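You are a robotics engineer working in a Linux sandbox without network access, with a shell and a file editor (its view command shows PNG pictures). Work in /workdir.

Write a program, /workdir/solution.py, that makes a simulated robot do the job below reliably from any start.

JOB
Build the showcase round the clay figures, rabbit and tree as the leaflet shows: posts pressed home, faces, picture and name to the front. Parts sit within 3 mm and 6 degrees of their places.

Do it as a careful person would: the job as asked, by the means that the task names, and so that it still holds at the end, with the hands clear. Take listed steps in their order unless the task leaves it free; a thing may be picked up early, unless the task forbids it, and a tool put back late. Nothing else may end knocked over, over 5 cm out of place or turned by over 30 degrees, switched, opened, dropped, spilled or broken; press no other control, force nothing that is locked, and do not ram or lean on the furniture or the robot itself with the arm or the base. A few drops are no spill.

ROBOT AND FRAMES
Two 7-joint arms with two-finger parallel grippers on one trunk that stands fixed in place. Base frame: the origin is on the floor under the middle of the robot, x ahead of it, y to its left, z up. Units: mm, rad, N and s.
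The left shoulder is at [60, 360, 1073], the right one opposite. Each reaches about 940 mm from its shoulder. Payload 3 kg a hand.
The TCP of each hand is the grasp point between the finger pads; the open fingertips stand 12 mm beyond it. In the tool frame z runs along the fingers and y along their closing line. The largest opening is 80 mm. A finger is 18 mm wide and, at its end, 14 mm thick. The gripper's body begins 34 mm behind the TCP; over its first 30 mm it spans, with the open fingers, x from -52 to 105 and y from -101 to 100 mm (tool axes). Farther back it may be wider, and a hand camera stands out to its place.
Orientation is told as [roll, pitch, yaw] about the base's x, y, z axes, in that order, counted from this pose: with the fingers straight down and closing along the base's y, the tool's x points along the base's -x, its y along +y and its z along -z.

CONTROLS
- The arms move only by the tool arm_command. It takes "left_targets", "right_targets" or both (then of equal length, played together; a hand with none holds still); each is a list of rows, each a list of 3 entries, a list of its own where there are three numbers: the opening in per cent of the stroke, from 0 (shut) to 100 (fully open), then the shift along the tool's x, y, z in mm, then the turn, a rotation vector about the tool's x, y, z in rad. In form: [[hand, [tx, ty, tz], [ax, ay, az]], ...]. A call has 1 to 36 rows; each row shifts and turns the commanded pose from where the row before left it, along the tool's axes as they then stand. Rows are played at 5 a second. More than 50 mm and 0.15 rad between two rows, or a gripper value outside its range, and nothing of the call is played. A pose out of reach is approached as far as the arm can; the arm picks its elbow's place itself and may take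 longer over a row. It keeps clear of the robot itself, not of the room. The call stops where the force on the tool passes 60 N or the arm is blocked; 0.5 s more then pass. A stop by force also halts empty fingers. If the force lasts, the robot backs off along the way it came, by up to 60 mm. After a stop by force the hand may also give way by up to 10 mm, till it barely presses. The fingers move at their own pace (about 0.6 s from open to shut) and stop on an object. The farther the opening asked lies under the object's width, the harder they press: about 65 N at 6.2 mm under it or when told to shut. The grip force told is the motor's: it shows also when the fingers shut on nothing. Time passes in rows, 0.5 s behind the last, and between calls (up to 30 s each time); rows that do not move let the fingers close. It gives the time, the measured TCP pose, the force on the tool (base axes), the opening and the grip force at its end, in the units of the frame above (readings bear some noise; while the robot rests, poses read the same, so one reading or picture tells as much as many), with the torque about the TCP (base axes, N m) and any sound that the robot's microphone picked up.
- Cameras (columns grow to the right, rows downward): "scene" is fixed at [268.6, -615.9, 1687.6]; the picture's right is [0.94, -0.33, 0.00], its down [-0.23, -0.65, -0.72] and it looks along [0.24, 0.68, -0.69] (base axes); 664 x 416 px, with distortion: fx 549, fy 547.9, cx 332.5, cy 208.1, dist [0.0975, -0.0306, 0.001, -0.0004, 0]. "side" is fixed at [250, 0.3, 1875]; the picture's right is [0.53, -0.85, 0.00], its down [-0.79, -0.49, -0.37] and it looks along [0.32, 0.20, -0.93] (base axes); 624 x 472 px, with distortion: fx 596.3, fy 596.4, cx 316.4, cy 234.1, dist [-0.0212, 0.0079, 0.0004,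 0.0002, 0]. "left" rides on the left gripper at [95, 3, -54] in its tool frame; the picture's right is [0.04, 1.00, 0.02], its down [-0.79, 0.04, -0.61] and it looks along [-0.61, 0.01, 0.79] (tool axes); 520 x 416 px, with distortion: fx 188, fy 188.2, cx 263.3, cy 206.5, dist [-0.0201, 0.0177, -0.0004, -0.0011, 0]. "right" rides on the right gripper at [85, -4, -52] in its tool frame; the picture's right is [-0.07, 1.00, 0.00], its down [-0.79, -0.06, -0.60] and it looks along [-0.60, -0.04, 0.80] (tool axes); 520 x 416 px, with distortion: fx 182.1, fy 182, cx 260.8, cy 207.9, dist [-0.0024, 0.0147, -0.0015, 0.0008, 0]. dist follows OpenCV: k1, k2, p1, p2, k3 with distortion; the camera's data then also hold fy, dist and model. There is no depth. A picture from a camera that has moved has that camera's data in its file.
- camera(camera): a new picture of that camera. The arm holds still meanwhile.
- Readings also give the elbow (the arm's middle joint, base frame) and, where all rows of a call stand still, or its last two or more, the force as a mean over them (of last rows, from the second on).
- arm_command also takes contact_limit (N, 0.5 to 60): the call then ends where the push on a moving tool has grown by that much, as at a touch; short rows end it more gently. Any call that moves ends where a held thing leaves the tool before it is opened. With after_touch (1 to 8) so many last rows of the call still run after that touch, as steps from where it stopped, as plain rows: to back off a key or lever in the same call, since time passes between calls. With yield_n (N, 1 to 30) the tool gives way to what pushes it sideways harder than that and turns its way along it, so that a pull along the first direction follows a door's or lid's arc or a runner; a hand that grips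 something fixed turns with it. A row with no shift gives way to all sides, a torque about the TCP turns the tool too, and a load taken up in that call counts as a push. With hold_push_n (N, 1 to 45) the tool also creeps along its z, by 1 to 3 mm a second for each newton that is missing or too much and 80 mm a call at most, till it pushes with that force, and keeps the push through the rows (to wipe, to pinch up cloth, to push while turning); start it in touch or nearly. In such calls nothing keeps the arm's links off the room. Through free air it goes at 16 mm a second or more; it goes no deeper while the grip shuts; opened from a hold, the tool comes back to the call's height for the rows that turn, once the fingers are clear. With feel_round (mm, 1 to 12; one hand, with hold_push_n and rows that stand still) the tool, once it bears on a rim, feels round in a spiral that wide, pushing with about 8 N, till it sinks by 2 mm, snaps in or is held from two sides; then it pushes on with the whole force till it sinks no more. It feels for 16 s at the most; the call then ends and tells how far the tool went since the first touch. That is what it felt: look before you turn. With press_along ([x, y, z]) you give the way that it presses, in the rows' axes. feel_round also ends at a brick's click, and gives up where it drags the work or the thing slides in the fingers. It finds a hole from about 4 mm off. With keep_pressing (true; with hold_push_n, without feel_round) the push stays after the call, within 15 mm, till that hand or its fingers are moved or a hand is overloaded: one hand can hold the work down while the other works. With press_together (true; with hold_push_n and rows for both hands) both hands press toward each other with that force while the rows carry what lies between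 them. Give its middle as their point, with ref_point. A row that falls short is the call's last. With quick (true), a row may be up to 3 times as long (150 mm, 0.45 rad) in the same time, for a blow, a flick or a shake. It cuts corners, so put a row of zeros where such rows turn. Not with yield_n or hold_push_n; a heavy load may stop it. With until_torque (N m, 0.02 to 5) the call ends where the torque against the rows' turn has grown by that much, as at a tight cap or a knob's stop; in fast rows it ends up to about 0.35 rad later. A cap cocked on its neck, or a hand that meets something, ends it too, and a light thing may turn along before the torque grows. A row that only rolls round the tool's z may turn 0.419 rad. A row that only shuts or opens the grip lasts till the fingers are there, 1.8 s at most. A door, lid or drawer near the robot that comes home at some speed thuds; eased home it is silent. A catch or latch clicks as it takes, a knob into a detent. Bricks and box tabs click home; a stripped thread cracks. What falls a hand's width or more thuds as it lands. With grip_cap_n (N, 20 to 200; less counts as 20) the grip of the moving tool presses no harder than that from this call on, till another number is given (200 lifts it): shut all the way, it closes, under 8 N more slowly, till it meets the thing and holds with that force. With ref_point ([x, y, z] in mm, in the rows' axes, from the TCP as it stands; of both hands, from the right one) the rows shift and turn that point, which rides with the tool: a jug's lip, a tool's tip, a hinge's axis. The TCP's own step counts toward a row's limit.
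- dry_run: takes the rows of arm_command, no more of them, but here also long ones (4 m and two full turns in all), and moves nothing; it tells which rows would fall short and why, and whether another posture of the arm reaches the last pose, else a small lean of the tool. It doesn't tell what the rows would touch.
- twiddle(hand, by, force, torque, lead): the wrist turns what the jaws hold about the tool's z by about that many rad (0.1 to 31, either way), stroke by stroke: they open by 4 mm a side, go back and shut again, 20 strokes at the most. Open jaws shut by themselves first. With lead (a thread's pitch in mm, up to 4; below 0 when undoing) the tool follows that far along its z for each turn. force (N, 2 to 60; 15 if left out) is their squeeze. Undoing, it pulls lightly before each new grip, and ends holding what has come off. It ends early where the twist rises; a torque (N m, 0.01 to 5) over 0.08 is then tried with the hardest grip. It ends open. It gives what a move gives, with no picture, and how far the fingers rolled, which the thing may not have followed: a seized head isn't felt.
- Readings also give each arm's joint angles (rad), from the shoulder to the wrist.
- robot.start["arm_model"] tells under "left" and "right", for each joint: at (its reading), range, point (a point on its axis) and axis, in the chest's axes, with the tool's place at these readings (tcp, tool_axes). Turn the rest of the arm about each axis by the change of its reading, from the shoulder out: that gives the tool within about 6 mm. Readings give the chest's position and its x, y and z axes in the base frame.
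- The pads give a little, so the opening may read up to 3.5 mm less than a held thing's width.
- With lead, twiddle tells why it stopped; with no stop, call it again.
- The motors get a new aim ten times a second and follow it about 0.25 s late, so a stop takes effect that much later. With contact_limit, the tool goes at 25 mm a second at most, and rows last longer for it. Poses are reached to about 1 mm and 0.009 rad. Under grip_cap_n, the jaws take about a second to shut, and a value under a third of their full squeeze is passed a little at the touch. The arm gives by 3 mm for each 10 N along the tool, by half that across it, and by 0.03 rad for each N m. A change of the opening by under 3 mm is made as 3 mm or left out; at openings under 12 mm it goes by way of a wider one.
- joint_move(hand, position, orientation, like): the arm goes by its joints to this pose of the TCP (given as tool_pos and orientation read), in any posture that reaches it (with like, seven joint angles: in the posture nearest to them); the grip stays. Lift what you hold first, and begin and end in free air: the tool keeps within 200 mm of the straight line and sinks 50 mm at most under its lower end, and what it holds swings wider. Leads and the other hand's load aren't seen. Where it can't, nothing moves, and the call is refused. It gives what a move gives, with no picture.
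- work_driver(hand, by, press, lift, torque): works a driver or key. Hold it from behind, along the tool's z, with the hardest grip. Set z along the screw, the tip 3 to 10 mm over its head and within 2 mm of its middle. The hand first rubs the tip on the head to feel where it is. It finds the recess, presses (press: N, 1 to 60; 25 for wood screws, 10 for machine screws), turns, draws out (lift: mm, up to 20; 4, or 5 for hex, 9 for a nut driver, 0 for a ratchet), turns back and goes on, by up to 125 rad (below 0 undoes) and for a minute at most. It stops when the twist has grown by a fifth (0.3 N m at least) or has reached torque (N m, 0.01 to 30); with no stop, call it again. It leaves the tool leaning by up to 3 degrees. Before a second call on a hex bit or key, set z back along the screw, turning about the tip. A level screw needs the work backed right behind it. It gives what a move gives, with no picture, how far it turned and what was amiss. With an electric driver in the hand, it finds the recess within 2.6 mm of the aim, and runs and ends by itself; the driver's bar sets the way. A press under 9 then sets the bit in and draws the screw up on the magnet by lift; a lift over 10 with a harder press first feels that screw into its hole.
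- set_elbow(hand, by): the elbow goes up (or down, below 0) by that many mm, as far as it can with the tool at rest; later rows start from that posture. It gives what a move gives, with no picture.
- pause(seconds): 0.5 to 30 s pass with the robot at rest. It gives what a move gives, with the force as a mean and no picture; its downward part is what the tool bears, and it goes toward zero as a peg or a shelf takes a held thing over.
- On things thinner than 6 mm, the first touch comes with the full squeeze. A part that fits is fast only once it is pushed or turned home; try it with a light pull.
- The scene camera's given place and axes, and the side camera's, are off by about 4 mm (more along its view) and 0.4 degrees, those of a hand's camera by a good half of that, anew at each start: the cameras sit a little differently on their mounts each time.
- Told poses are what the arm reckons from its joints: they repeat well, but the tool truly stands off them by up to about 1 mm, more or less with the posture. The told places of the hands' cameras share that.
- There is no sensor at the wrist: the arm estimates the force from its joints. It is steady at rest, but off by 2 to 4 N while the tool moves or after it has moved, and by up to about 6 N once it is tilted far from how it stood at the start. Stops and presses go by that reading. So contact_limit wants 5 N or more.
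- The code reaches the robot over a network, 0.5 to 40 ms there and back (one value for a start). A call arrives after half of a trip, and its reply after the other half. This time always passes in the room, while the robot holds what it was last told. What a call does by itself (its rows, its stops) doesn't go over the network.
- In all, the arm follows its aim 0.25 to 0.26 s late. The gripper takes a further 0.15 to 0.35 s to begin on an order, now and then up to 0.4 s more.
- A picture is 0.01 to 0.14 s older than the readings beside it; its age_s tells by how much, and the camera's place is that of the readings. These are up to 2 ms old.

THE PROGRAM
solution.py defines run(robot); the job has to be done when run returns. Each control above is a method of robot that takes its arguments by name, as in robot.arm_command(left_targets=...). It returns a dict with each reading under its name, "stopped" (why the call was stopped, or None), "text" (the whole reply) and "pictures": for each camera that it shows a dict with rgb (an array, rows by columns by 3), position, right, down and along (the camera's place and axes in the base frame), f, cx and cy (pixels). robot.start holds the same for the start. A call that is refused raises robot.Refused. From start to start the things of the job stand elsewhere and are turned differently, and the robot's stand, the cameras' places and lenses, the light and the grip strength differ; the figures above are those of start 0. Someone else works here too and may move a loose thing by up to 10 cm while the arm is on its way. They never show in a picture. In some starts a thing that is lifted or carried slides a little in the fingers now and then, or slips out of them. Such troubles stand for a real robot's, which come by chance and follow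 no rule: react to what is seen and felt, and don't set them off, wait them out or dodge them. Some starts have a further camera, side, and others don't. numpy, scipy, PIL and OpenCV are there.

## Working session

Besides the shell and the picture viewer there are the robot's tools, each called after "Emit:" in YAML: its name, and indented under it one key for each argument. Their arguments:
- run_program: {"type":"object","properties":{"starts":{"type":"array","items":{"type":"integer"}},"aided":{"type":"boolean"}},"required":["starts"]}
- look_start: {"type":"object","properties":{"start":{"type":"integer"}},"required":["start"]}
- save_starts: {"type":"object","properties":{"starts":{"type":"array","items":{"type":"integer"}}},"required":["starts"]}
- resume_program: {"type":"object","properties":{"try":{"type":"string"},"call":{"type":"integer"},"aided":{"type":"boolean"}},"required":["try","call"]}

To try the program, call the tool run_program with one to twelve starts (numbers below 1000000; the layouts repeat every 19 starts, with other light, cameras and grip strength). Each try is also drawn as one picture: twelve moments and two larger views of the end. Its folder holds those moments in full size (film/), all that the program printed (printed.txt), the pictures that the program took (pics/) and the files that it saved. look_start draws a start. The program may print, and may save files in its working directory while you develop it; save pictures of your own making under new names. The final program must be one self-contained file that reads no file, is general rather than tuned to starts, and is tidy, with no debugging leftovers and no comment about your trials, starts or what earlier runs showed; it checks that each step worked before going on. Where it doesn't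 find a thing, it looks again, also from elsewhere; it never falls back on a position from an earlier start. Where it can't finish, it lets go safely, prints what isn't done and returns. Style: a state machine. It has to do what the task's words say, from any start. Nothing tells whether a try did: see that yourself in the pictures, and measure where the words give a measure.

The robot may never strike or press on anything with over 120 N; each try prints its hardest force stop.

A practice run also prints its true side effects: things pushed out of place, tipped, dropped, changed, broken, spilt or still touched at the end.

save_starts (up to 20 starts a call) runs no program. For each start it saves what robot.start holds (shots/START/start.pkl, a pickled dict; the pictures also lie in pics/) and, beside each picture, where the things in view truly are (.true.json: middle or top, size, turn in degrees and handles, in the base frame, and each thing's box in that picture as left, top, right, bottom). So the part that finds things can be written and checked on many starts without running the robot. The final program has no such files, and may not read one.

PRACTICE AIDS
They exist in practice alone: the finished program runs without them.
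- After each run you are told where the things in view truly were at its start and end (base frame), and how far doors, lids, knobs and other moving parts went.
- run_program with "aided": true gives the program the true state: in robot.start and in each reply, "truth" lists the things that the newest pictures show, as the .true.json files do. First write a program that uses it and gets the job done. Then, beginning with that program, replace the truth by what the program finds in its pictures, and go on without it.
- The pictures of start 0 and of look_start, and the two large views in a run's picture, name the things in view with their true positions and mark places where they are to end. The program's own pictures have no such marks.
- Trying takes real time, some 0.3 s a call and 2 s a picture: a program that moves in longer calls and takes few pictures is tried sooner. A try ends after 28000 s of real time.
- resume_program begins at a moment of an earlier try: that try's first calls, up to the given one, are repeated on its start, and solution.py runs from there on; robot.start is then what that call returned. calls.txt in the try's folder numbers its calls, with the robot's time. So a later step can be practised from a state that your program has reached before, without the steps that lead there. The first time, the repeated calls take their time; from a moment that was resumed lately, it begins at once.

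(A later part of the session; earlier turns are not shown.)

```bash
cd /workdir && cat src/80_bench.py src/90_job.py
```

```text
# ---------------------------------------------------------------- moving and looking about the board

LOOKOUTS = {"left": [(-170, 20), (-60, -20), (-260, 60)], "right": [(190, 20), (60, -20), (260, 60)]}


class Bench:
    """Knows what stands where, and takes the working hand over it."""

    def __init__(self, robot, parts):
        self.arms = {side: Arm(robot, side) for side in ("right", "left")}
        self.arm = self.arms["right"]
        self.parts, self.plinth, self.stock = parts, Plinth(parts), list(STOCK)
        self.load, self.held = None, None

    def things(self, but=None):
        """The solids of all things whose place is known."""
        known = [thing for thing in [self.plinth, *self.parts] if thing.frame and thing not in (but, self.load)]
        return [solid for thing in known
                for solid in thing.solids(self.plinth.frame.carry(thing.home) if thing.built else thing.frame)]

    def solids(self, but=None):
        return GROUND + KEEP_OFF + self.stock + self.things(but)

    def note(self, thing, frame):
        """Takes a thing's frame from the working hand's base frame; a rack's place that it fills is no longer a guess."""
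        thing.frame = self.arm.board.sees(frame)
        if thing is self.plinth:
            thing.frame = LEVEL.child(thing.frame.origin * (1, 1, 0), thing.frame.yaw)
        self.stock = [solid for solid in self.stock if np.linalg.norm(thing.frame.origin[:2] - solid[:2]) > 14]

    def rise_for(self, pose, margin, floor=0.0):
        """How far the hand has to rise from the pose till it and its load are over everything."""
        points = hand_points(max(self.arm.asked, self.arm.opening))
        if self.load:
            points = np.vstack([points, self.held.to_base(self.load.hull())])
        points = self.arm.board.to_local(frame_of(pose).to_base(points))
        tops = np.maximum(top_under(points, self.solids(), margin), floor)
        leaflet_gap = (points - LEAFLET_FOOT) @ LEAFLET_NORMAL
        return self.arm.board.scale * max(np.max(tops + margin - points[:, 2]),
                                          np.max(margin - leaflet_gap) / LEAFLET_NORMAL[2])

    def travel(self, pose, settle=2):
        """Goes straight up, across and straight down to the pose."""
        arm = self.arm
        floor = 90.0 if np.linalg.norm(pose[:2] - arm.aim[:2]) > 40 else 0.0
        way = np.linspace(arm.aim, pose, 20)
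        height = max(step[2] + self.rise_for(step, 16, floor) for step in way) + (14 if self.load else 0)
        ends = [arm.within_reach(at_height(end, max(height, end[2])), 3.0) for end in (arm.aim, pose)]
        arm.move(ends[0], ends[0], ends[1], ends[1], pose, settle=settle)

    def park(self):
        self.travel(self.arm.rest, settle=0)

    def use(self, arm):
        if arm is not self.arm:
            self.park()
            self.arm = arm

    def look_from(self, place, yaw):
        arm = self.arm
        arm.asked = STROKE
        pose = view_pose(arm, arm.board, place, yaw)
        pose[3] = np.clip(pose[3], arm.easy_yaw(pose) - 2.4, arm.easy_yaw(pose) + 2.4)
        self.travel(arm.within_reach(shifted(pose, max(self.rise_for(pose, 17), 0) * UP), 8.0))
        return arm.look()

    def overview(self, place):
        return [self.look_from((place[0] + aside, place[1], 200), 0.0) for aside in (-30, 30)]

    def close_shots(self, thing, frame):
        top = frame.to_base((0, 0, thing.height)) + 36 * UP
        return [self.look_from(top, self.arm.sign * yaw) for yaw in thing.sights]

    def confirm(self, thing, frame, shots, strictness=1.0):
        """Measures the thing near the frame; tells whether the shots show it there."""
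        score, frame = thing.measure(self.arm.board.carry(frame), shots)
        seen = score > strictness * thing.sure
        if seen:
            self.note(thing, frame)
        return seen

    def candidates(self, thing, shots, near):
        """Where the thing may be: where it was, then wherever the shots seem to show it."""
        if thing.frame and self.confirm(thing, thing.frame, shots):
            yield thing.frame
        yield from itertools.islice(thing.search(self.arm.board, shots, near, 165, self.things(thing)), 3)

    def find(self, part):
        """Looks for the part from each lookout in turn; the figures beside it are looked up with it."""
        others = [other for other in self.parts if isinstance(other, Figure) and not other.built and other is not part]
        tried = []
        for side in sorted(LOOKOUTS, key=lambda name: name != part.side):
            self.use(self.arms[side])
            for place in LOOKOUTS[side]:
                shots = self.overview(place)
                for other in others:
                    other.frame = next(self.candidates(other, shots, place), other.frame)
                for frame in self.candidates(part, shots, place):
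                    if len(tried) > 7 or sum(np.linalg.norm(frame.origin - old) < 10 for old in tried) > 1:
                        continue
                    tried.append(frame.origin)
                    close = self.close_shots(part, frame)
                    if self.confirm(part, frame, close):
                        for other in others:
                            if other.frame and np.linalg.norm(other.frame.origin - frame.origin) < 120:
                                self.confirm(other, other.frame, close)
                        return True
        return False


# ---------------------------------------------------------------- the job

PECKS = [(0, 0)] + [(r * math.cos(a), r * math.sin(a)) for r, count in ((1.2, 4), (2.4, 8)) for a in turns(count)]
SETBACKS = 6


class Job:
    """The state machine. A state does one step, checks it and returns the next state."""

    def __init__(self, robot):
        self.robot, self.steps = robot, leaflet()
        self.bench = Bench(robot, sum(self.steps, []))
        self.part, self.plan, self.goal = None, None, None
        self.setbacks = 0

    def run(self):
        state = self.survey
        while state:
            try:
                state = state()
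            except (Trouble, self.robot.Refused) as trouble:
                print(f"Setback: {trouble}")
                self.setbacks += 1
                state = self.recover if self.setbacks < SETBACKS + 4 else None
        missing = [part.name for part in self.bench.parts if not part.built]
        print(f"Not done: {', '.join(missing)}" if missing else "The showcase is built.")

    def goal_pose(self, above=0.0):
        bench = self.bench
        return shifted(bench.arm.holding(bench.held, bench.plinth.frame.carry(self.goal)), above * UP)

    def in_hand(self):
        width = self.plan.grasp.width
        return -min(4.5, width / 2) < self.bench.arm.opening - width < 4.0

    def look_at_load(self):
        """Measures how the part sits in the fingers; gives the picture and how far the part has slid."""
        bench, part = self.bench, self.part
        if not self.in_hand():
            raise Trouble(f"the {part.name} slipped out of the fingers")
        shot, before = bench.arm.look(), bench.held
        frame = shot.tool.carry(part.measure_held(before, shot)[1])
        bench.held = shot.tool.sees(stood_up(frame) if tilt_of(frame) < part.sway else frame)
        slide = frame.to_base(self.plan.grasp.point) - shot.tool.origin
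        return shot.without(frame.to_base(part.hull())), np.linalg.norm(slide)

    def set_in(self, pose, entry):
        """Lowers the part to the pose, trying a little aside where it lands on a rim; tells whether it got there."""
        part, arm = self.part, self.bench.arm
        arm.heard = ""
        arm.move(at_height(pose, arm.aim[2]), step=10, settle=1)
        arm.feel(shifted(pose, (entry + 4) * UP))
        for aside in PECKS:
            aim = shifted(pose, arm.board.axes @ (*aside, 0))
            if any(aside):
                arm.move(shifted(arm.aim, 4 * UP), at_height(aim, arm.aim[2] + 4), step=10, settle=1)
            arm.feel(shifted(aim, -0.6 * part.push * UP), part.push, 2.0)
            if not self.in_hand():
                raise Trouble(f"the {part.name} slipped out of the fingers")
            if arm.pose[2] - pose[2] < min(part.give, 0.6 * entry) or "snap" in arm.heard:
                return True
        return False

    def let_go(self):
        arm = self.bench.arm
        arm.move(at_height(arm.aim, arm.pose[2]))
        arm.grip(max(arm.opening, self.plan.grasp.opening if self.plan else 0))
        self.bench.load = None
        arm.move(arm.within_reach(shifted(arm.aim, 60 * UP), 3.0), step=12)

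    def survey(self):
        guesses = [(620, 20), (620, 250), (620, -200)]
        for arm in self.bench.arms.values():
            for each in self.bench.arms.values():
                each.move(at_height(each.aim, each.rest[2]), each.rest)
            survey(arm, guesses)
            guesses.insert(0, arm.board.origin[:2])
            self.bench.arm = arm
        return self.next_part

    def next_part(self):
        self.part = next((part for step in self.steps for part in step if not part.built), None)
        return self.find if self.part else self.finish

    def find(self):
        if not self.bench.find(self.part):
            self.setbacks += SETBACKS // 2 - 1
            raise Trouble(f"the {self.part.name} was not found")
        return self.choose

    def choose(self):
        bench, part = self.bench, self.part
        if part.at_home(bench.plinth.frame, 0.01 * min(self.setbacks - 1, 4)):
            part.built, self.setbacks = True, 0
            return self.next_part
        if self.setbacks >= SETBACKS:
            return self.finish
        scale = bench.arm.board.scale
        arms = sorted(bench.arms.values(), key=lambda arm: arm is not bench.arm)
        grasps = [grasp for grasp in part.grasps(scale) if part.fits_hand(grasp, scale)]
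        self.plan = choose_plan(arms, grasps, part.sources(), part.goals(bench.plinth.frame), bench.solids(part))
        if not self.plan:
            for step in self.steps:
                step.sort(key=lambda other: other is part)
            raise Trouble(f"there is no room to take the {part.name}")
        self.goal = bench.plinth.frame.sees(self.plan.goal)
        return self.approach

    def approach(self):
        bench, part, (arm, grasp, source, _) = self.bench, self.part, self.plan
        bench.use(arm)
        pose = arm.holding(held_by(grasp, arm.board.scale), source)
        seen = arm.board.carry(part.frame)
        arm.asked = STROKE
        bench.travel(np.r_[seen.to_base(grasp.point) + (part.height - grasp.point[2] + 24) * UP, pose[3:]])
        if not isinstance(part, Pane):
            shot = arm.look()
            score, frame = part.measure(seen, [shot])
            if score < 0.6 * part.sure or np.any(np.abs((frame.origin - seen.origin) @ shot.tool.axes) > (8, 3, 8)):
                raise Trouble(f"the {part.name} has been moved")
        return self.grip

    def grip(self):
        bench, part, (arm, grasp, source, _) = self.bench, self.part, self.plan
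        held = held_by(grasp, arm.board.scale)
        pose = arm.holding(held, source)
        arm.grip(grasp.opening)
        if arm.feel(at_height(arm.aim, pose[2])):
            raise Trouble(f"the fingers met something beside the {part.name}")
        arm.move(pose, step=4)
        arm.grip(0, part.squeeze)
        if not self.in_hand():
            raise Trouble(f"the fingers did not get the {part.name}")
        miss = frame_of(arm.pose).sees(frame_of(pose))
        miss = np.r_[miss.origin, cv2.Rodrigues(miss.axes)[0].ravel()] * (1, 0, 1, 0, 1, 0)
        bench.load, bench.held = part, held.nudged(LEVEL, miss)
        return self.lift

    def lift(self):
        arm = self.bench.arm
        if arm.feel(shifted(arm.aim, 40 * UP), 30):
            raise Trouble(f"the {self.part.name} is stuck")
        arm.move(arm.aim, settle=1)
        if self.look_at_load()[1] > 7:
            raise Trouble(f"the {self.part.name} has slid in the fingers")
        return self.carry

    def carry(self):
        self.bench.travel(self.goal_pose(self.part.entry * self.bench.arm.board.scale + 26))
        return self.align

    def align(self):
        bench = self.bench
        shot = self.look_at_load()[0]
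        if np.linalg.norm(self.goal.origin[:2]) < 110:
            bench.confirm(bench.plinth, bench.plinth.frame, [shot])
        return self.insert

    def insert(self):
        if not self.set_in(self.goal_pose(), self.part.entry * self.bench.arm.board.scale):
            raise Trouble(f"the {self.part.name} did not go in")
        return self.press if self.part.snaps else self.release

    def press(self):
        arm = self.bench.arm
        for force in (30, 42, 55):
            if "snap" not in arm.heard:
                arm.feel(shifted(arm.aim, -30 * UP), force, 2.0)
        return self.release

    def release(self):
        bench, part = self.bench, self.part
        part.frame = bench.plinth.frame.carry(part.home if part.guided else self.goal)
        self.let_go()
        self.setbacks += 1
        return self.choose if part.guided else self.check

    def check(self):
        bench, part = self.bench, self.part
        shots = bench.close_shots(part, part.frame)
        hull = bench.arm.board.carry(part.frame).to_base(part.hull())
        bench.confirm(bench.plinth, bench.plinth.frame, [shot.without(hull) for shot in shots])
        if not bench.confirm(part, bench.plinth.frame.carry(self.goal), shots, 0.7):
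            raise Trouble(f"the {part.name} is not where it was put")
        return self.choose

    def recover(self):
        """Takes a part that is still in the hand back to where it came from, and starts on it anew."""
        bench, arm = self.bench, self.bench.arm
        if not all(each.board for each in bench.arms.values()):
            return self.survey if self.setbacks < 3 else None
        if bench.load and self.in_hand():
            if self.setbacks <= SETBACKS:
                pose = arm.holding(bench.held, self.plan.source)
                bench.travel(shifted(pose, 40 * UP))
                self.set_in(pose, 11.0)
            else:
                arm.feel(at_height(arm.aim, arm.board.origin[2]))
        self.let_go()
        return self.next_part if self.setbacks < SETBACKS else self.finish

    def finish(self):
        self.bench.park()


def run(robot):
    Job(robot).run()
```

```bash
cd /workdir; cat dev/trace.py dev/t20.py dev/ed.py dev/tr.sh
```

```text
# tracing of the job's states and measurements, with the truth beside them when aided
KEY = {'pink figure': 'pink clay', 'purple figure': 'purple clay', 'rabbit': 'clay rabbit', 'tree': 'clay tree', 'narrow pane': 'narrow clear', 'wide pane': 'wide clear'}
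JOB = [None]
def _f(f): return '(%.1f %.1f %.1f) y%.1f t%.1f' % (*f.origin, np.degrees(f.yaw), np.degrees(tilt_of(f)))
def _true(thing, base):
    A = JOB[0].bench.arm
    for name, kw, r in LOG[::-1]:
        if name == 'camera':
            T = [t for t in r.get('truth') or [] if KEY.get(thing.name, thing.name) in t['name']]
            if not T: return ''
            t = min(T, key=lambda t: np.linalg.norm(np.array(t['centre'][:2]) - base.origin[:2]))
            c = A.board.to_local([*t['centre'][:2], t['foot_top_z'][0]])
            return ' | true (%.1f %.1f %.1f) y%.0f t%d' % (*c, np.degrees(wrap(np.radians(t['yaw']) - A.board.yaw)), t['tilt'])
    return ''
TRACE = open('trace.txt', 'w')
def _p(*a): print('#%d' % len(LOG), *a, file=TRACE, flush=True)
_print = print
def print(*a, **k):
    _print(*a, **k)
    if 'file' not in k: _print('#%d' % len(LOG), '!!', *a, file=TRACE, flush=True)
def _wrap_state(name):
    old = getattr(Job, name)
    def state(self):
        JOB[0] = self; A = self.bench.arm
        NOTES.setdefault('states', []).append(dict(call=len(LOG), state=name, part=self.part and self.bench.parts.index(self.part), arm=A.side, held=_fr(self.bench.held), plinth=_fr(self.bench.plinth.frame),
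            frames=[_fr(p.frame) for p in self.bench.parts], built=[p.built for p in self.bench.parts], stock=list(self.bench.stock), grasp=self.plan and tuple(self.plan.grasp), goal=_fr(self.goal)))
        _p(name.upper(), self.part.name if self.part and name == 'find' else '', 't=%.0f' % A.reply['time'] if name == 'find' else '')
        out = old(self); A = self.bench.arm
        if name == 'survey':
            for a in self.bench.arms.values(): _p('  ', a.side, a.board.origin, '%.2f %.4f' % (np.degrees(a.board.yaw), a.board.scale), a.fix * [1, 1, 1, 1e3, 1e3, 1e3])
        if name == 'choose' and out == self.approach:
            a, g, s, t = self.plan; H = held_by(g, a.board.scale); S = self.bench.solids(self.part); P = [a.holding(H, f) for f in (s, t)]
            _p('   plan', a.side, g.point, 'yaw %.0f pitch %.2f' % (np.degrees(g.yaw), g.pitch), 'goal', _f(t), 'room', np.array([clearance(a, p, g.opening, S) for p in P]), 'slack', np.array([a.slack(p) for p in P]).round(), 'twist', np.array([p[3] - a.easy_yaw(p) for p in P]))
        if name in ('grip', 'lift', 'carry'): _p('   opening %.1f of %.1f force %.0f' % (A.opening, self.plan.grasp.width, A.reply[A.side + '_grip_force']))
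        return out
    setattr(Job, name, state)
for _n, _v in list(vars(Job).items()):
    if callable(_v) and _v.__code__.co_argcount == 1 and _n not in ('run', 'in_hand', 'look_at_load', 'let_go'): _wrap_state(_n)
_DEPTH = [0]
def _wrap_measure(cls):
    old = cls.measure
    def measure(self, frame, shots):
        _DEPTH[0] += 1
        try: score, out = old(self, frame, shots)
        finally: _DEPTH[0] -= 1
        names = [f.name for f in traceback.extract_stack()[:-1]]
        if not _DEPTH[0] and 'search' not in names:
            B = JOB[0].bench.arm.board
            extra = ' front %.2f' % self.frontness(out, shots) if isinstance(self, (Backdrop, Plate)) else ''
            if isinstance(self, Pane): extra += ' blue %.2f' % self.blueness(out, shots)
            _p('   measure', self.name, len(shots), 's%.2f' % score, _f(B.sees(out)), 'd%.1f' % np.linalg.norm(out.origin - frame.origin) + extra + _true(self, out))
        return score, out
    cls.measure = measure
def _wrap_held(cls):
    old = cls.measure_held
    def measure_held(self, held, *a):
        score, out = old(self, held, *a); A = JOB[0].bench.arm; d = out.carry(held.inverse()); F = frame_of(A.pose).carry(out)
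        _p('   held', self.name, 's%.2f' % score, 'shift', d.origin, 'turn', np.degrees(cv2.Rodrigues(d.axes)[0].ravel()), _f(A.board.sees(F)) + _true(self, F))
        return score, out
    cls.measure_held = measure_held
def _all(c): return [c] + [x for s in c.__subclasses__() for x in _all(s)]
for _c in _all(Thing):
    if 'measure' in vars(_c): _wrap_measure(_c)
    if 'measure_held' in vars(_c): _wrap_held(_c)
_search = Thing.search
def _logged_search(self, board, shots, *a):
    t0 = time.process_time()
    for f in _search(self, board, shots, *a):
        _p('   search', self.name, 's%.2f' % self.score(board.carry(f), shots)[0], _f(f), 'cpu %.1f' % (time.process_time() - t0) + _true(self, board.carry(f)))
        yield f
Thing.search = _logged_search
_play = Arm.play
def _logged_play(self, path, **options):
    out = _play(self, path, **options); J = JOB[0]
    if out or self.reply.get('heard') or ('contact_limit' in options and J.bench.load and path[-1][2] < path[0][2]):
        h = 'h%.2f' % (self.pose[2] - J.goal_pose()[2]) if J.bench.load else ''
        _p('     play', options.get('contact_limit'), h, self.board.to_local(self.pose[:3]) if self.board else '', 'F', self.force, 'g', self.opening, self.reply.get('heard') or '', (out or '')[:17 if 'as much as was asked' in (out or '') else 200])
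    return out
Arm.play = _logged_play
# offline planner check on all saved starts, from the truth
exec(open('/workdir/dev/vlib.py').read())
import os
class R: pass
def setup(s):
    r=R(); r.start=pickle.load(open(f'/workdir/shots/{s}/start.pkl','rb'))
    steps=leaflet(); parts=sum(steps,[]); b=Bench(r,parts); c,a,k=frame(s); B=Frame(c,turn_z(a),k)
    for arm in b.arms.values(): arm.board=B
    T=truth(s); K=dict(KEY,**{'narrow pane':'narrow clear','wide pane':'wide clear'}); F={}
    for p in parts:
        L=[t for t in T if K.get(p.name,p.name) in t['name']]; n=[q for q in parts if q.name==p.name].index(p)
        if n>=len(L): return None
        t=L[n]; f=B.sees(Frame([*t['centre'][:2],t['foot_top_z'][0]+k*p.foot],turn_z(np.radians(t['yaw'])),k))
        if p.nest and beside(f.origin[None],p.nest[:1])[0,0]<0: f.origin[2]=p.nest[1]
        elif abs(f.origin[2])<2: f.origin[2]=0
        F[p]=f
    return b,steps,F,B
if __name__=='__main__':
  for s in [int(x) for x in sys.argv[1:]]:
    S=setup(s)
    if not S: print(s,'incomplete truth'); continue
    b,steps,F,B=S; k=B.scale; out='%d(%d) k%.2f'%(s,s%19,k)
    for p in b.parts:
        if isinstance(p,Figure): b.note(p,B.carry(F[p]))
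    for step in steps:
        todo=list(step); fails=0
        while todo:
            p=todo.pop(0); b.arm=b.arms[p.side]; b.note(p,B.carry(F[p]))
            for go in range(3):
                arms=sorted(b.arms.values(),key=lambda a:a is not b.arm)
                plan=choose_plan(arms,[g for g in p.grasps(k) if p.fits_hand(g,k)],p.sources(),p.goals(b.plinth.frame),b.solids(p))
                if not plan: break
                a,g,src,goal=plan; H=held_by(g,k); P=[a.holding(H,f) for f in (src,goal)]
                room=min(clearance(a,q,g.opening,b.solids(p)) for q in P); sl=min(min(a.slack(q),a.slack(shifted(q,140*UP))) for q in P)
                p.frame=p.home if p.guided else goal; home=p.at_home(b.plinth.frame,0)
                if room<5 or tilt_of(src)>.01 or sl<25 or (abs(g.pitch)>0.4 or not home) and not isinstance(p,Plate) or isinstance(p,Rabbit) or go==2:
                    out+=' | %s %s x%d z%d y%d p%.2f l%.2f r%.1f s%d%s'%(p.name[:6],a.side[0],g.point[0],g.point[2],round(np.degrees(g.yaw)),g.pitch,tilt_of(src),room,sl,'' if home else ' via')
                if home: break
            if not plan:
                out+=' | %s NONE'%p.name[:6]; fails+=1
                if fails<len(step): todo.append(p); continue
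                out+='!!!'; p.frame=p.home
            p.built=True; fails=0
    print(out,flush=True)
def sub(f,a,b,n=1):
    s=open(f).read(); assert a in s,(f,a); open(f,'w').write(s.replace(a,b,n))
def between(f,a,b,new):
    s=open(f).read(); i=s.index(a); j=s.index(b,i) if b else len(s); open(f,'w').write(s[:i]+new+s[j:])
import glob
V,A,PL,SU,PN,FI,PA,BE,JO=[sorted(glob.glob(f'/workdir/src/{n}_*.py'))[0] for n in (10,20,30,40,50,60,70,80,90)]
#!/bin/bash
# tr.sh START FROM TO [grep -v pattern]
d=$(ls -d /workdir/runs/*_start$1 | tail -1); [ -d /workdir/runs/$1 ] && d=/workdir/runs/$1
awk -v a=$2 -v b=$3 '{n=substr($1,2)+0; if(n>=a&&n<=b) print}' $d/trace.txt | grep -v -E "^#[0-9]+ (CHOOSE|NEXT_PART|CARRY|INSERT|RELEASE|GRIP|LIFT|ALIGN|APPROACH|CHECK|PRESS)|${4:-xxxx}" | sed -e 's/  */ /g' -e 's/stopped in row/stop/' | cut -c1-150
```

```bash
cd /workdir && cat /tmp/a.py; cat dev/vlib.py; cat dev/log.py; ls runs | tail -15; du -sh runs; df -h . | tail -1
```

```text
exec(open('/workdir/dev/vlib.py').read())
import os
def sight_leaflet(board, shots,mix,w):
    foot = line((-160, 0, 0), (160, 0, 0), 40, UP, 0)
    views=[]
    for shot in shots:
        for low,high in (((-290,-95,0),(300,168,0)),((-270,130,0),(-120,145,105)),((120,125,0),(290,150,120))):
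            shot = shot.without(board.to_base(corners(low,high)))
        views.append(shot.filtered(mix))
    feet=[LEVEL.child((0,205,TABLE[6]),yaw) for yaw in spaced(0.2,0.01)]
    shifts=np.outer(spaced(45,1.5),(0,1,0))
    votes=np.array([sum(edge_votes(view,board.carry(f).edges(foot),board.to_base(shifts)-board.origin,w)[0] for view in views) for f in feet])
    i,j=np.unravel_index(np.argmax(votes),votes.shape)
    return votes[i,j],feet[i].shifted(shifts[j])
for run in sorted(os.listdir('runs')):
    if run[:3]!='015': continue
    R=Run(run); o=run[9:]
    T={t['name']:t for n,k,r in R.log for t in r.get('truth') or [] if 'leaflet' in t['name'] or 'board' in t['name']}
    for side in ('left','right'):
        S=R.get('',side,0,28)[:4]; d=[d for d in R.info if d['side']==side and d['board']][0]; B=Frame(*d['board'])
        for x in S: x.correct(d['fix'])
        t=T['showcase leaflet']; tf=B.sees(Frame([*t['centre'][:2],0],turn_z(np.radians(t['yaw']))).child((0,-96.5,0)))
        for mix,w in (((3,0,-3),2),((1.5,.5,-2),1.5)):
            v,f=sight_leaflet(B,S,mix,w); o+=' | %.0f %4.0f %4.1f'%(v,tf.sees(f).origin[1],np.degrees(f.yaw-tf.yaw))
    print(o)
import numpy as np, cv2, pickle, json, glob, sys
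sys.path.insert(0,'/workdir')
from scipy.spatial.transform import Rotation as Rot
def proj(c,P):
    P=np.asarray(P,float); R=np.array([c['right'],c['down'],c['along']]); q=(P-c['position'])@R.T
    x=q[...,0]/q[...,2]; y=q[...,1]/q[...,2]; k1,k2,p1,p2,k3=c['dist']; r=x*x+y*y; g=1+k1*r+k2*r*r+k3*r**3
    return np.stack([c['f']*(x*g+2*p1*x*y+p2*(r+2*x*x))+c['cx'],c['fy']*(y*g+p1*(r+2*y*y)+2*p2*x*y)+c['cy']],-1)
def rect(c,O,U,V,nu,nv):
    u,v=np.meshgrid(np.arange(nu),np.arange(nv)); P=np.array(O)+u[...,None]*np.array(U)+v[...,None]*np.array(V)
    m=proj(c,P).astype(np.float32); return cv2.remap(c['rgb'],m[...,0],m[...,1],cv2.INTER_CUBIC)
def save(f,im): cv2.imwrite(f,np.ascontiguousarray(im[...,::-1]) if im.ndim==3 else im)
def tile(ims,cols):
    h=max(i.shape[0] for i in ims); w=max(i.shape[1] for i in ims); W=np.zeros((h*((len(ims)+cols-1)//cols),w*cols,3),np.uint8)
    for n,i in enumerate(ims):
        if i.ndim==2: i=np.dstack([i]*3)
        W[h*(n//cols):h*(n//cols)+i.shape[0],w*(n%cols):w*(n%cols)+i.shape[1]]=i
    return W
def truth(s):
    T={}
    for f in glob.glob(f'/workdir/shots/{s}/pics/*.true.json'):
        for t in json.load(open(f))['things']: T[(t['name'],tuple(t['centre']))]=t
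    return [T[k] for k in sorted(T)]
def frame(s):
    """board frame from truth: centre(x,y,z board top), yaw, scale"""
    T=truth(s); g=lambda n:[t for t in T if n in t['name']]
    P=g('plinth')
    if P: P=P[0]; return np.array([*P['centre'][:2],P['foot_top_z'][0]]),np.radians(P['yaw']),P['size'][0]/180
    b=g('backdrop')[0]; a=np.radians(b['yaw']); k=g('lid')[0]['size'][0]/170
    m=np.mean([t['centre'][:2] for t in g('post')],0); ex=np.array([np.cos(a),np.sin(a)]); ey=np.array([-ex[1],ex[0]])
    return np.array([*(m-k*(204.5*ex+135*ey)),g('tree')[0]['foot_top_z'][0]]),a,k
def shots(run,tag=None,hand=None):
    L=pickle.load(open(f'/workdir/runs/{run}/log.pkl','rb')); out=[]
    for k,h,t,_,r in L:
        if 'left_tool_pos' in r: last=r
        if k=='cam' and (tag is None or t==tag) and (hand is None or h==hand):
            c=dict(r['pictures'][h]); c['hand']=h; c['reply']=r; c['tag']=t; c['last']=last; out.append(c)
    return out
def axes(a): 
    ex=np.array([np.cos(a),np.sin(a),0]); return ex,np.array([-ex[1],ex[0],0]),np.array([0,0,1.])
def grid(im,x0,y0,s,step=10):
    im=im.copy(); H,W=im.shape[:2]
    for x in range(int(np.ceil(x0/step))*step,int(x0+W/s),step):
        u=int(round((x-x0)*s)); im[::6,u]=(0,255,255); cv2.putText(im,str(x),(u-8,10),0,0.35,(0,255,255),1)
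    for y in range(int(y0//step)*step,int(y0-H/s),-step):
        v=int(round((y0-y)*s)); im[v,::6]=(0,255,255); cv2.putText(im,str(y),(0,v+3),0,0.35,(0,255,255),1)
    return im
for _f in sorted(glob.glob('/workdir/src/*.py')): exec(compile(open(_f).read(),_f,'exec'))
def draw(shot,edges,z=3,rot=True,crop=None,im=None,col=(0,255,255)):
    if im is None: im=cv2.resize(np.clip(shot.rgb,0,255).astype(np.uint8),None,fx=z,fy=z,interpolation=cv2.INTER_CUBIC)
    px=shot.project(edges[:,:3])
    for u,v in px:
        cv2.circle(im,(int(round(((u+.5)*z-.5)*8)),int(round(((v+.5)*z-.5)*8))),6,col,-1,cv2.LINE_AA,3)
    if crop is not None:
        ok=(px[:,0]>0)&(px[:,0]<520)&(px[:,1]>0)&(px[:,1]<416)
        if ok.any():
            a=np.maximum(px[ok].min(0)-crop,0).astype(int)*z; b=(px[ok].max(0)+crop).astype(int)*z; im=im[a[1]:b[1],a[0]:b[0]]
    return np.ascontiguousarray(im[::-1,::-1]) if rot else im
np.set_printoptions(precision=2,suppress=True,linewidth=200)

R0=np.diag([-1.,1.,-1.])
def rpy(r,p,y): return Rot.from_euler('xyz',[r,p,y]).as_matrix()@R0
def mount(run,h):
    T=[];M=[]
    for p in shots(run,'fingers',h)[1:]:
        r=p['last']; sh=Shot(p); R=rpy(*r[h+'_orientation']); T.append(sh.told_axes@(sh.told_place-r[h+'_tool_pos'])); M.append(sh.told_axes@R)
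    u,_,vt=np.linalg.svd(np.mean(M,0)); M0=u@vt
    mount.sd=(np.std(T,0),np.std([Rot.from_matrix(M0.T@m).as_rotvec() for m in M],0)*1000)
    return M0.T@np.mean(T,0),M0
def toolof(sh,m):
    R=sh.told_axes.T@m[1]; return sh.told_place-R@m[0],R
def srect(sh,O,U,V,nu,nv):
    u,v=np.meshgrid(np.arange(nu),np.arange(nv)); P=np.array(O)+u[...,None]*np.array(U)+v[...,None]*np.array(V)
    return np.clip(sh.sample(sh.project(P)),0,255).astype(np.uint8)
def cshots(s,tag,h):
    X=pickle.load(open('/workdir/dev/cal3.pkl','rb'))[s,h]; run=f'004_start{s}'; m=mount(run,h); S=[]
    for p in shots(run,tag,h):
        sh=Shot(p,X[5:11]); sh.tool=toolof(sh,m); S.append(sh)
    A=turn_z(X[3])*X[4]; O=X[:3]-A[:,2]*22
    return S,O,A
def placed(edges, origin, axes, scale=1.0):
    return np.c_[origin + scale * edges[:, :3] @ axes.T, edges[:, 3:6] @ axes.T, edges[:, 6:9] @ axes.T]



def lastrun(s): return sorted(glob.glob(f'/workdir/runs/*_start{s}'))[-1].split('/')[-1]
class Run:
    def __init__(s,run):
        if isinstance(run,int): run=lastrun(run)
        D=pickle.load(open(f'/workdir/runs/{run}/log.pkl','rb')); s.name=run; s.log=D['log']; s.start=D['start']; s.notes=D['notes']; s.info=D['shots']; s.cache={}; s.tones={}
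        files=sorted([f for f in glob.glob(f'/workdir/runs/{run}/pics/*.png') if '/000_' not in f],key=lambda f:int(f.split('/')[-1].split('_')[0]))
        cams=[i for i,(n,k,r) in enumerate(s.log) if n=='camera']; s.files=dict(zip(cams,files))
    def pic(s,d):
        p=dict(s.log[d['call']][2]['pictures'][d['side']])
        if 'rgb' not in p: p['rgb']=cv2.imread(s.files[d['call']])[...,::-1]
        return p
    def make(s,d):
        if d['call'] in s.cache: return s.cache[d['call']]
        if len(s.cache)>24: s.cache.clear()
        r=s.log[d['call']][2]; sh=s.cache[d['call']]=Shot(s.pic(d),d['fix']); sh.truth=r.get('truth')
        sh.free=np.unpackbits(d['free'])[:sh.free.size].reshape(sh.free.shape); sh.tool=Frame(*d['tool'])
        for k in ('opening','side','tag','call','pose','fix'): setattr(sh,k,d[k])
        sh.board=d['board'] and Frame(*d['board'])
        if sh.side not in s.tones: s.tones[sh.side]=np.mean([s.pic(x)['rgb'].mean((0,1)) for x in [x for x in s.info if x['side']==sh.side][:2]],0).astype(np.float32)
        sh.tone=s.tones[sh.side]; return sh
    def get(s,tag='',side=None,a=0,b=1e9): return [s.make(d) for d in s.info if tag in d['tag'] and side in (None,d['side']) and a<=d['call']<b]
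    def at(s,call): return s.make([d for d in s.info if d['call']<=call][-1])
    def before(s,call,n): return [s.make(d) for d in [d for d in s.info if d['call']<call][-n:]]
    def state(s,call): return [x for x in s.notes['states'] if x['call']<=call][-1]
def u8(a): return np.clip(a,0,255).astype(np.uint8)
def up(sh): return np.ascontiguousarray(u8(sh.rgb)[::-1,::-1])
def label(im,t): im=np.ascontiguousarray(im); cv2.putText(im,str(t),(3,12),0,0.45,(255,0,0),1); return im

KEY={'pink figure':'pink clay','purple figure':'purple clay','rabbit':'clay rabbit','tree':'clay tree'}
def tframe(T,name,k):
    t=[t for t in T if KEY.get(name,name) in t['name']][0]; return Frame([*t['centre'][:2],t['foot_top_z'][0]],turn_z(np.radians(t['yaw'])),k)
import time


import pickle, traceback, sys, time
np.set_printoptions(precision=2, suppress=True, linewidth=200)
LOG, SHOTS, NOTES = [], [], {}
class Logged:
    def __init__(s, robot):
        s._r = robot; s.start = robot.start; s.Refused = robot.Refused
    def __getattr__(s, name):
        def call(**kw):
            r = getattr(s._r, name)(**kw); d = dict(r); d['pictures'] = {c: {k: v for k, v in p.items() if k != 'rgb'} for c, p in (r.get('pictures') or {}).items()}; LOG.append((name, kw, d)); return r
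        return call
def _fr(f): return None if f is None else (f.origin.copy(), f.axes.copy(), f.scale)
_look = Arm.look
def _logged_look(self, tag=None):
    shot = _look(self)
    names = [f.name for f in traceback.extract_stack()[:-1]]
    SHOTS.append(dict(call=len(LOG) - 1, side=self.side, tag=tag or '/'.join(names[-4:]), fix=self.fix.copy(), tool=_fr(shot.tool), opening=shot.opening,
                      free=np.packbits(shot.free), board=_fr(getattr(self, 'board', None)), plinth=_fr(getattr(self, 'plinth', None)), pose=self.pose.copy()))
    return shot
Arm.look = _logged_look
_run = run
def run(robot):
    t0 = time.process_time()
    try:
        _run(Logged(robot))
    except Exception:
        traceback.print_exc(file=sys.stdout)
    finally:
        print('cpu %.0f calls %d shots %d' % (time.process_time() - t0, len(LOG), len(SHOTS)))
        pickle.dump(dict(start=dict(robot.start), log=LOG, shots=SHOTS, notes=NOTES), open('log.pkl', 'wb'))
014_start15
014_start2
014_start9
015_start0
015_start1
015_start10
015_start13
015_start14
015_start16
015_start17
015_start2
015_start3
015_start5
015_start8
015_start9
3.4G	runs
/dev/vda        252G  5.2G   77G   7% /
```

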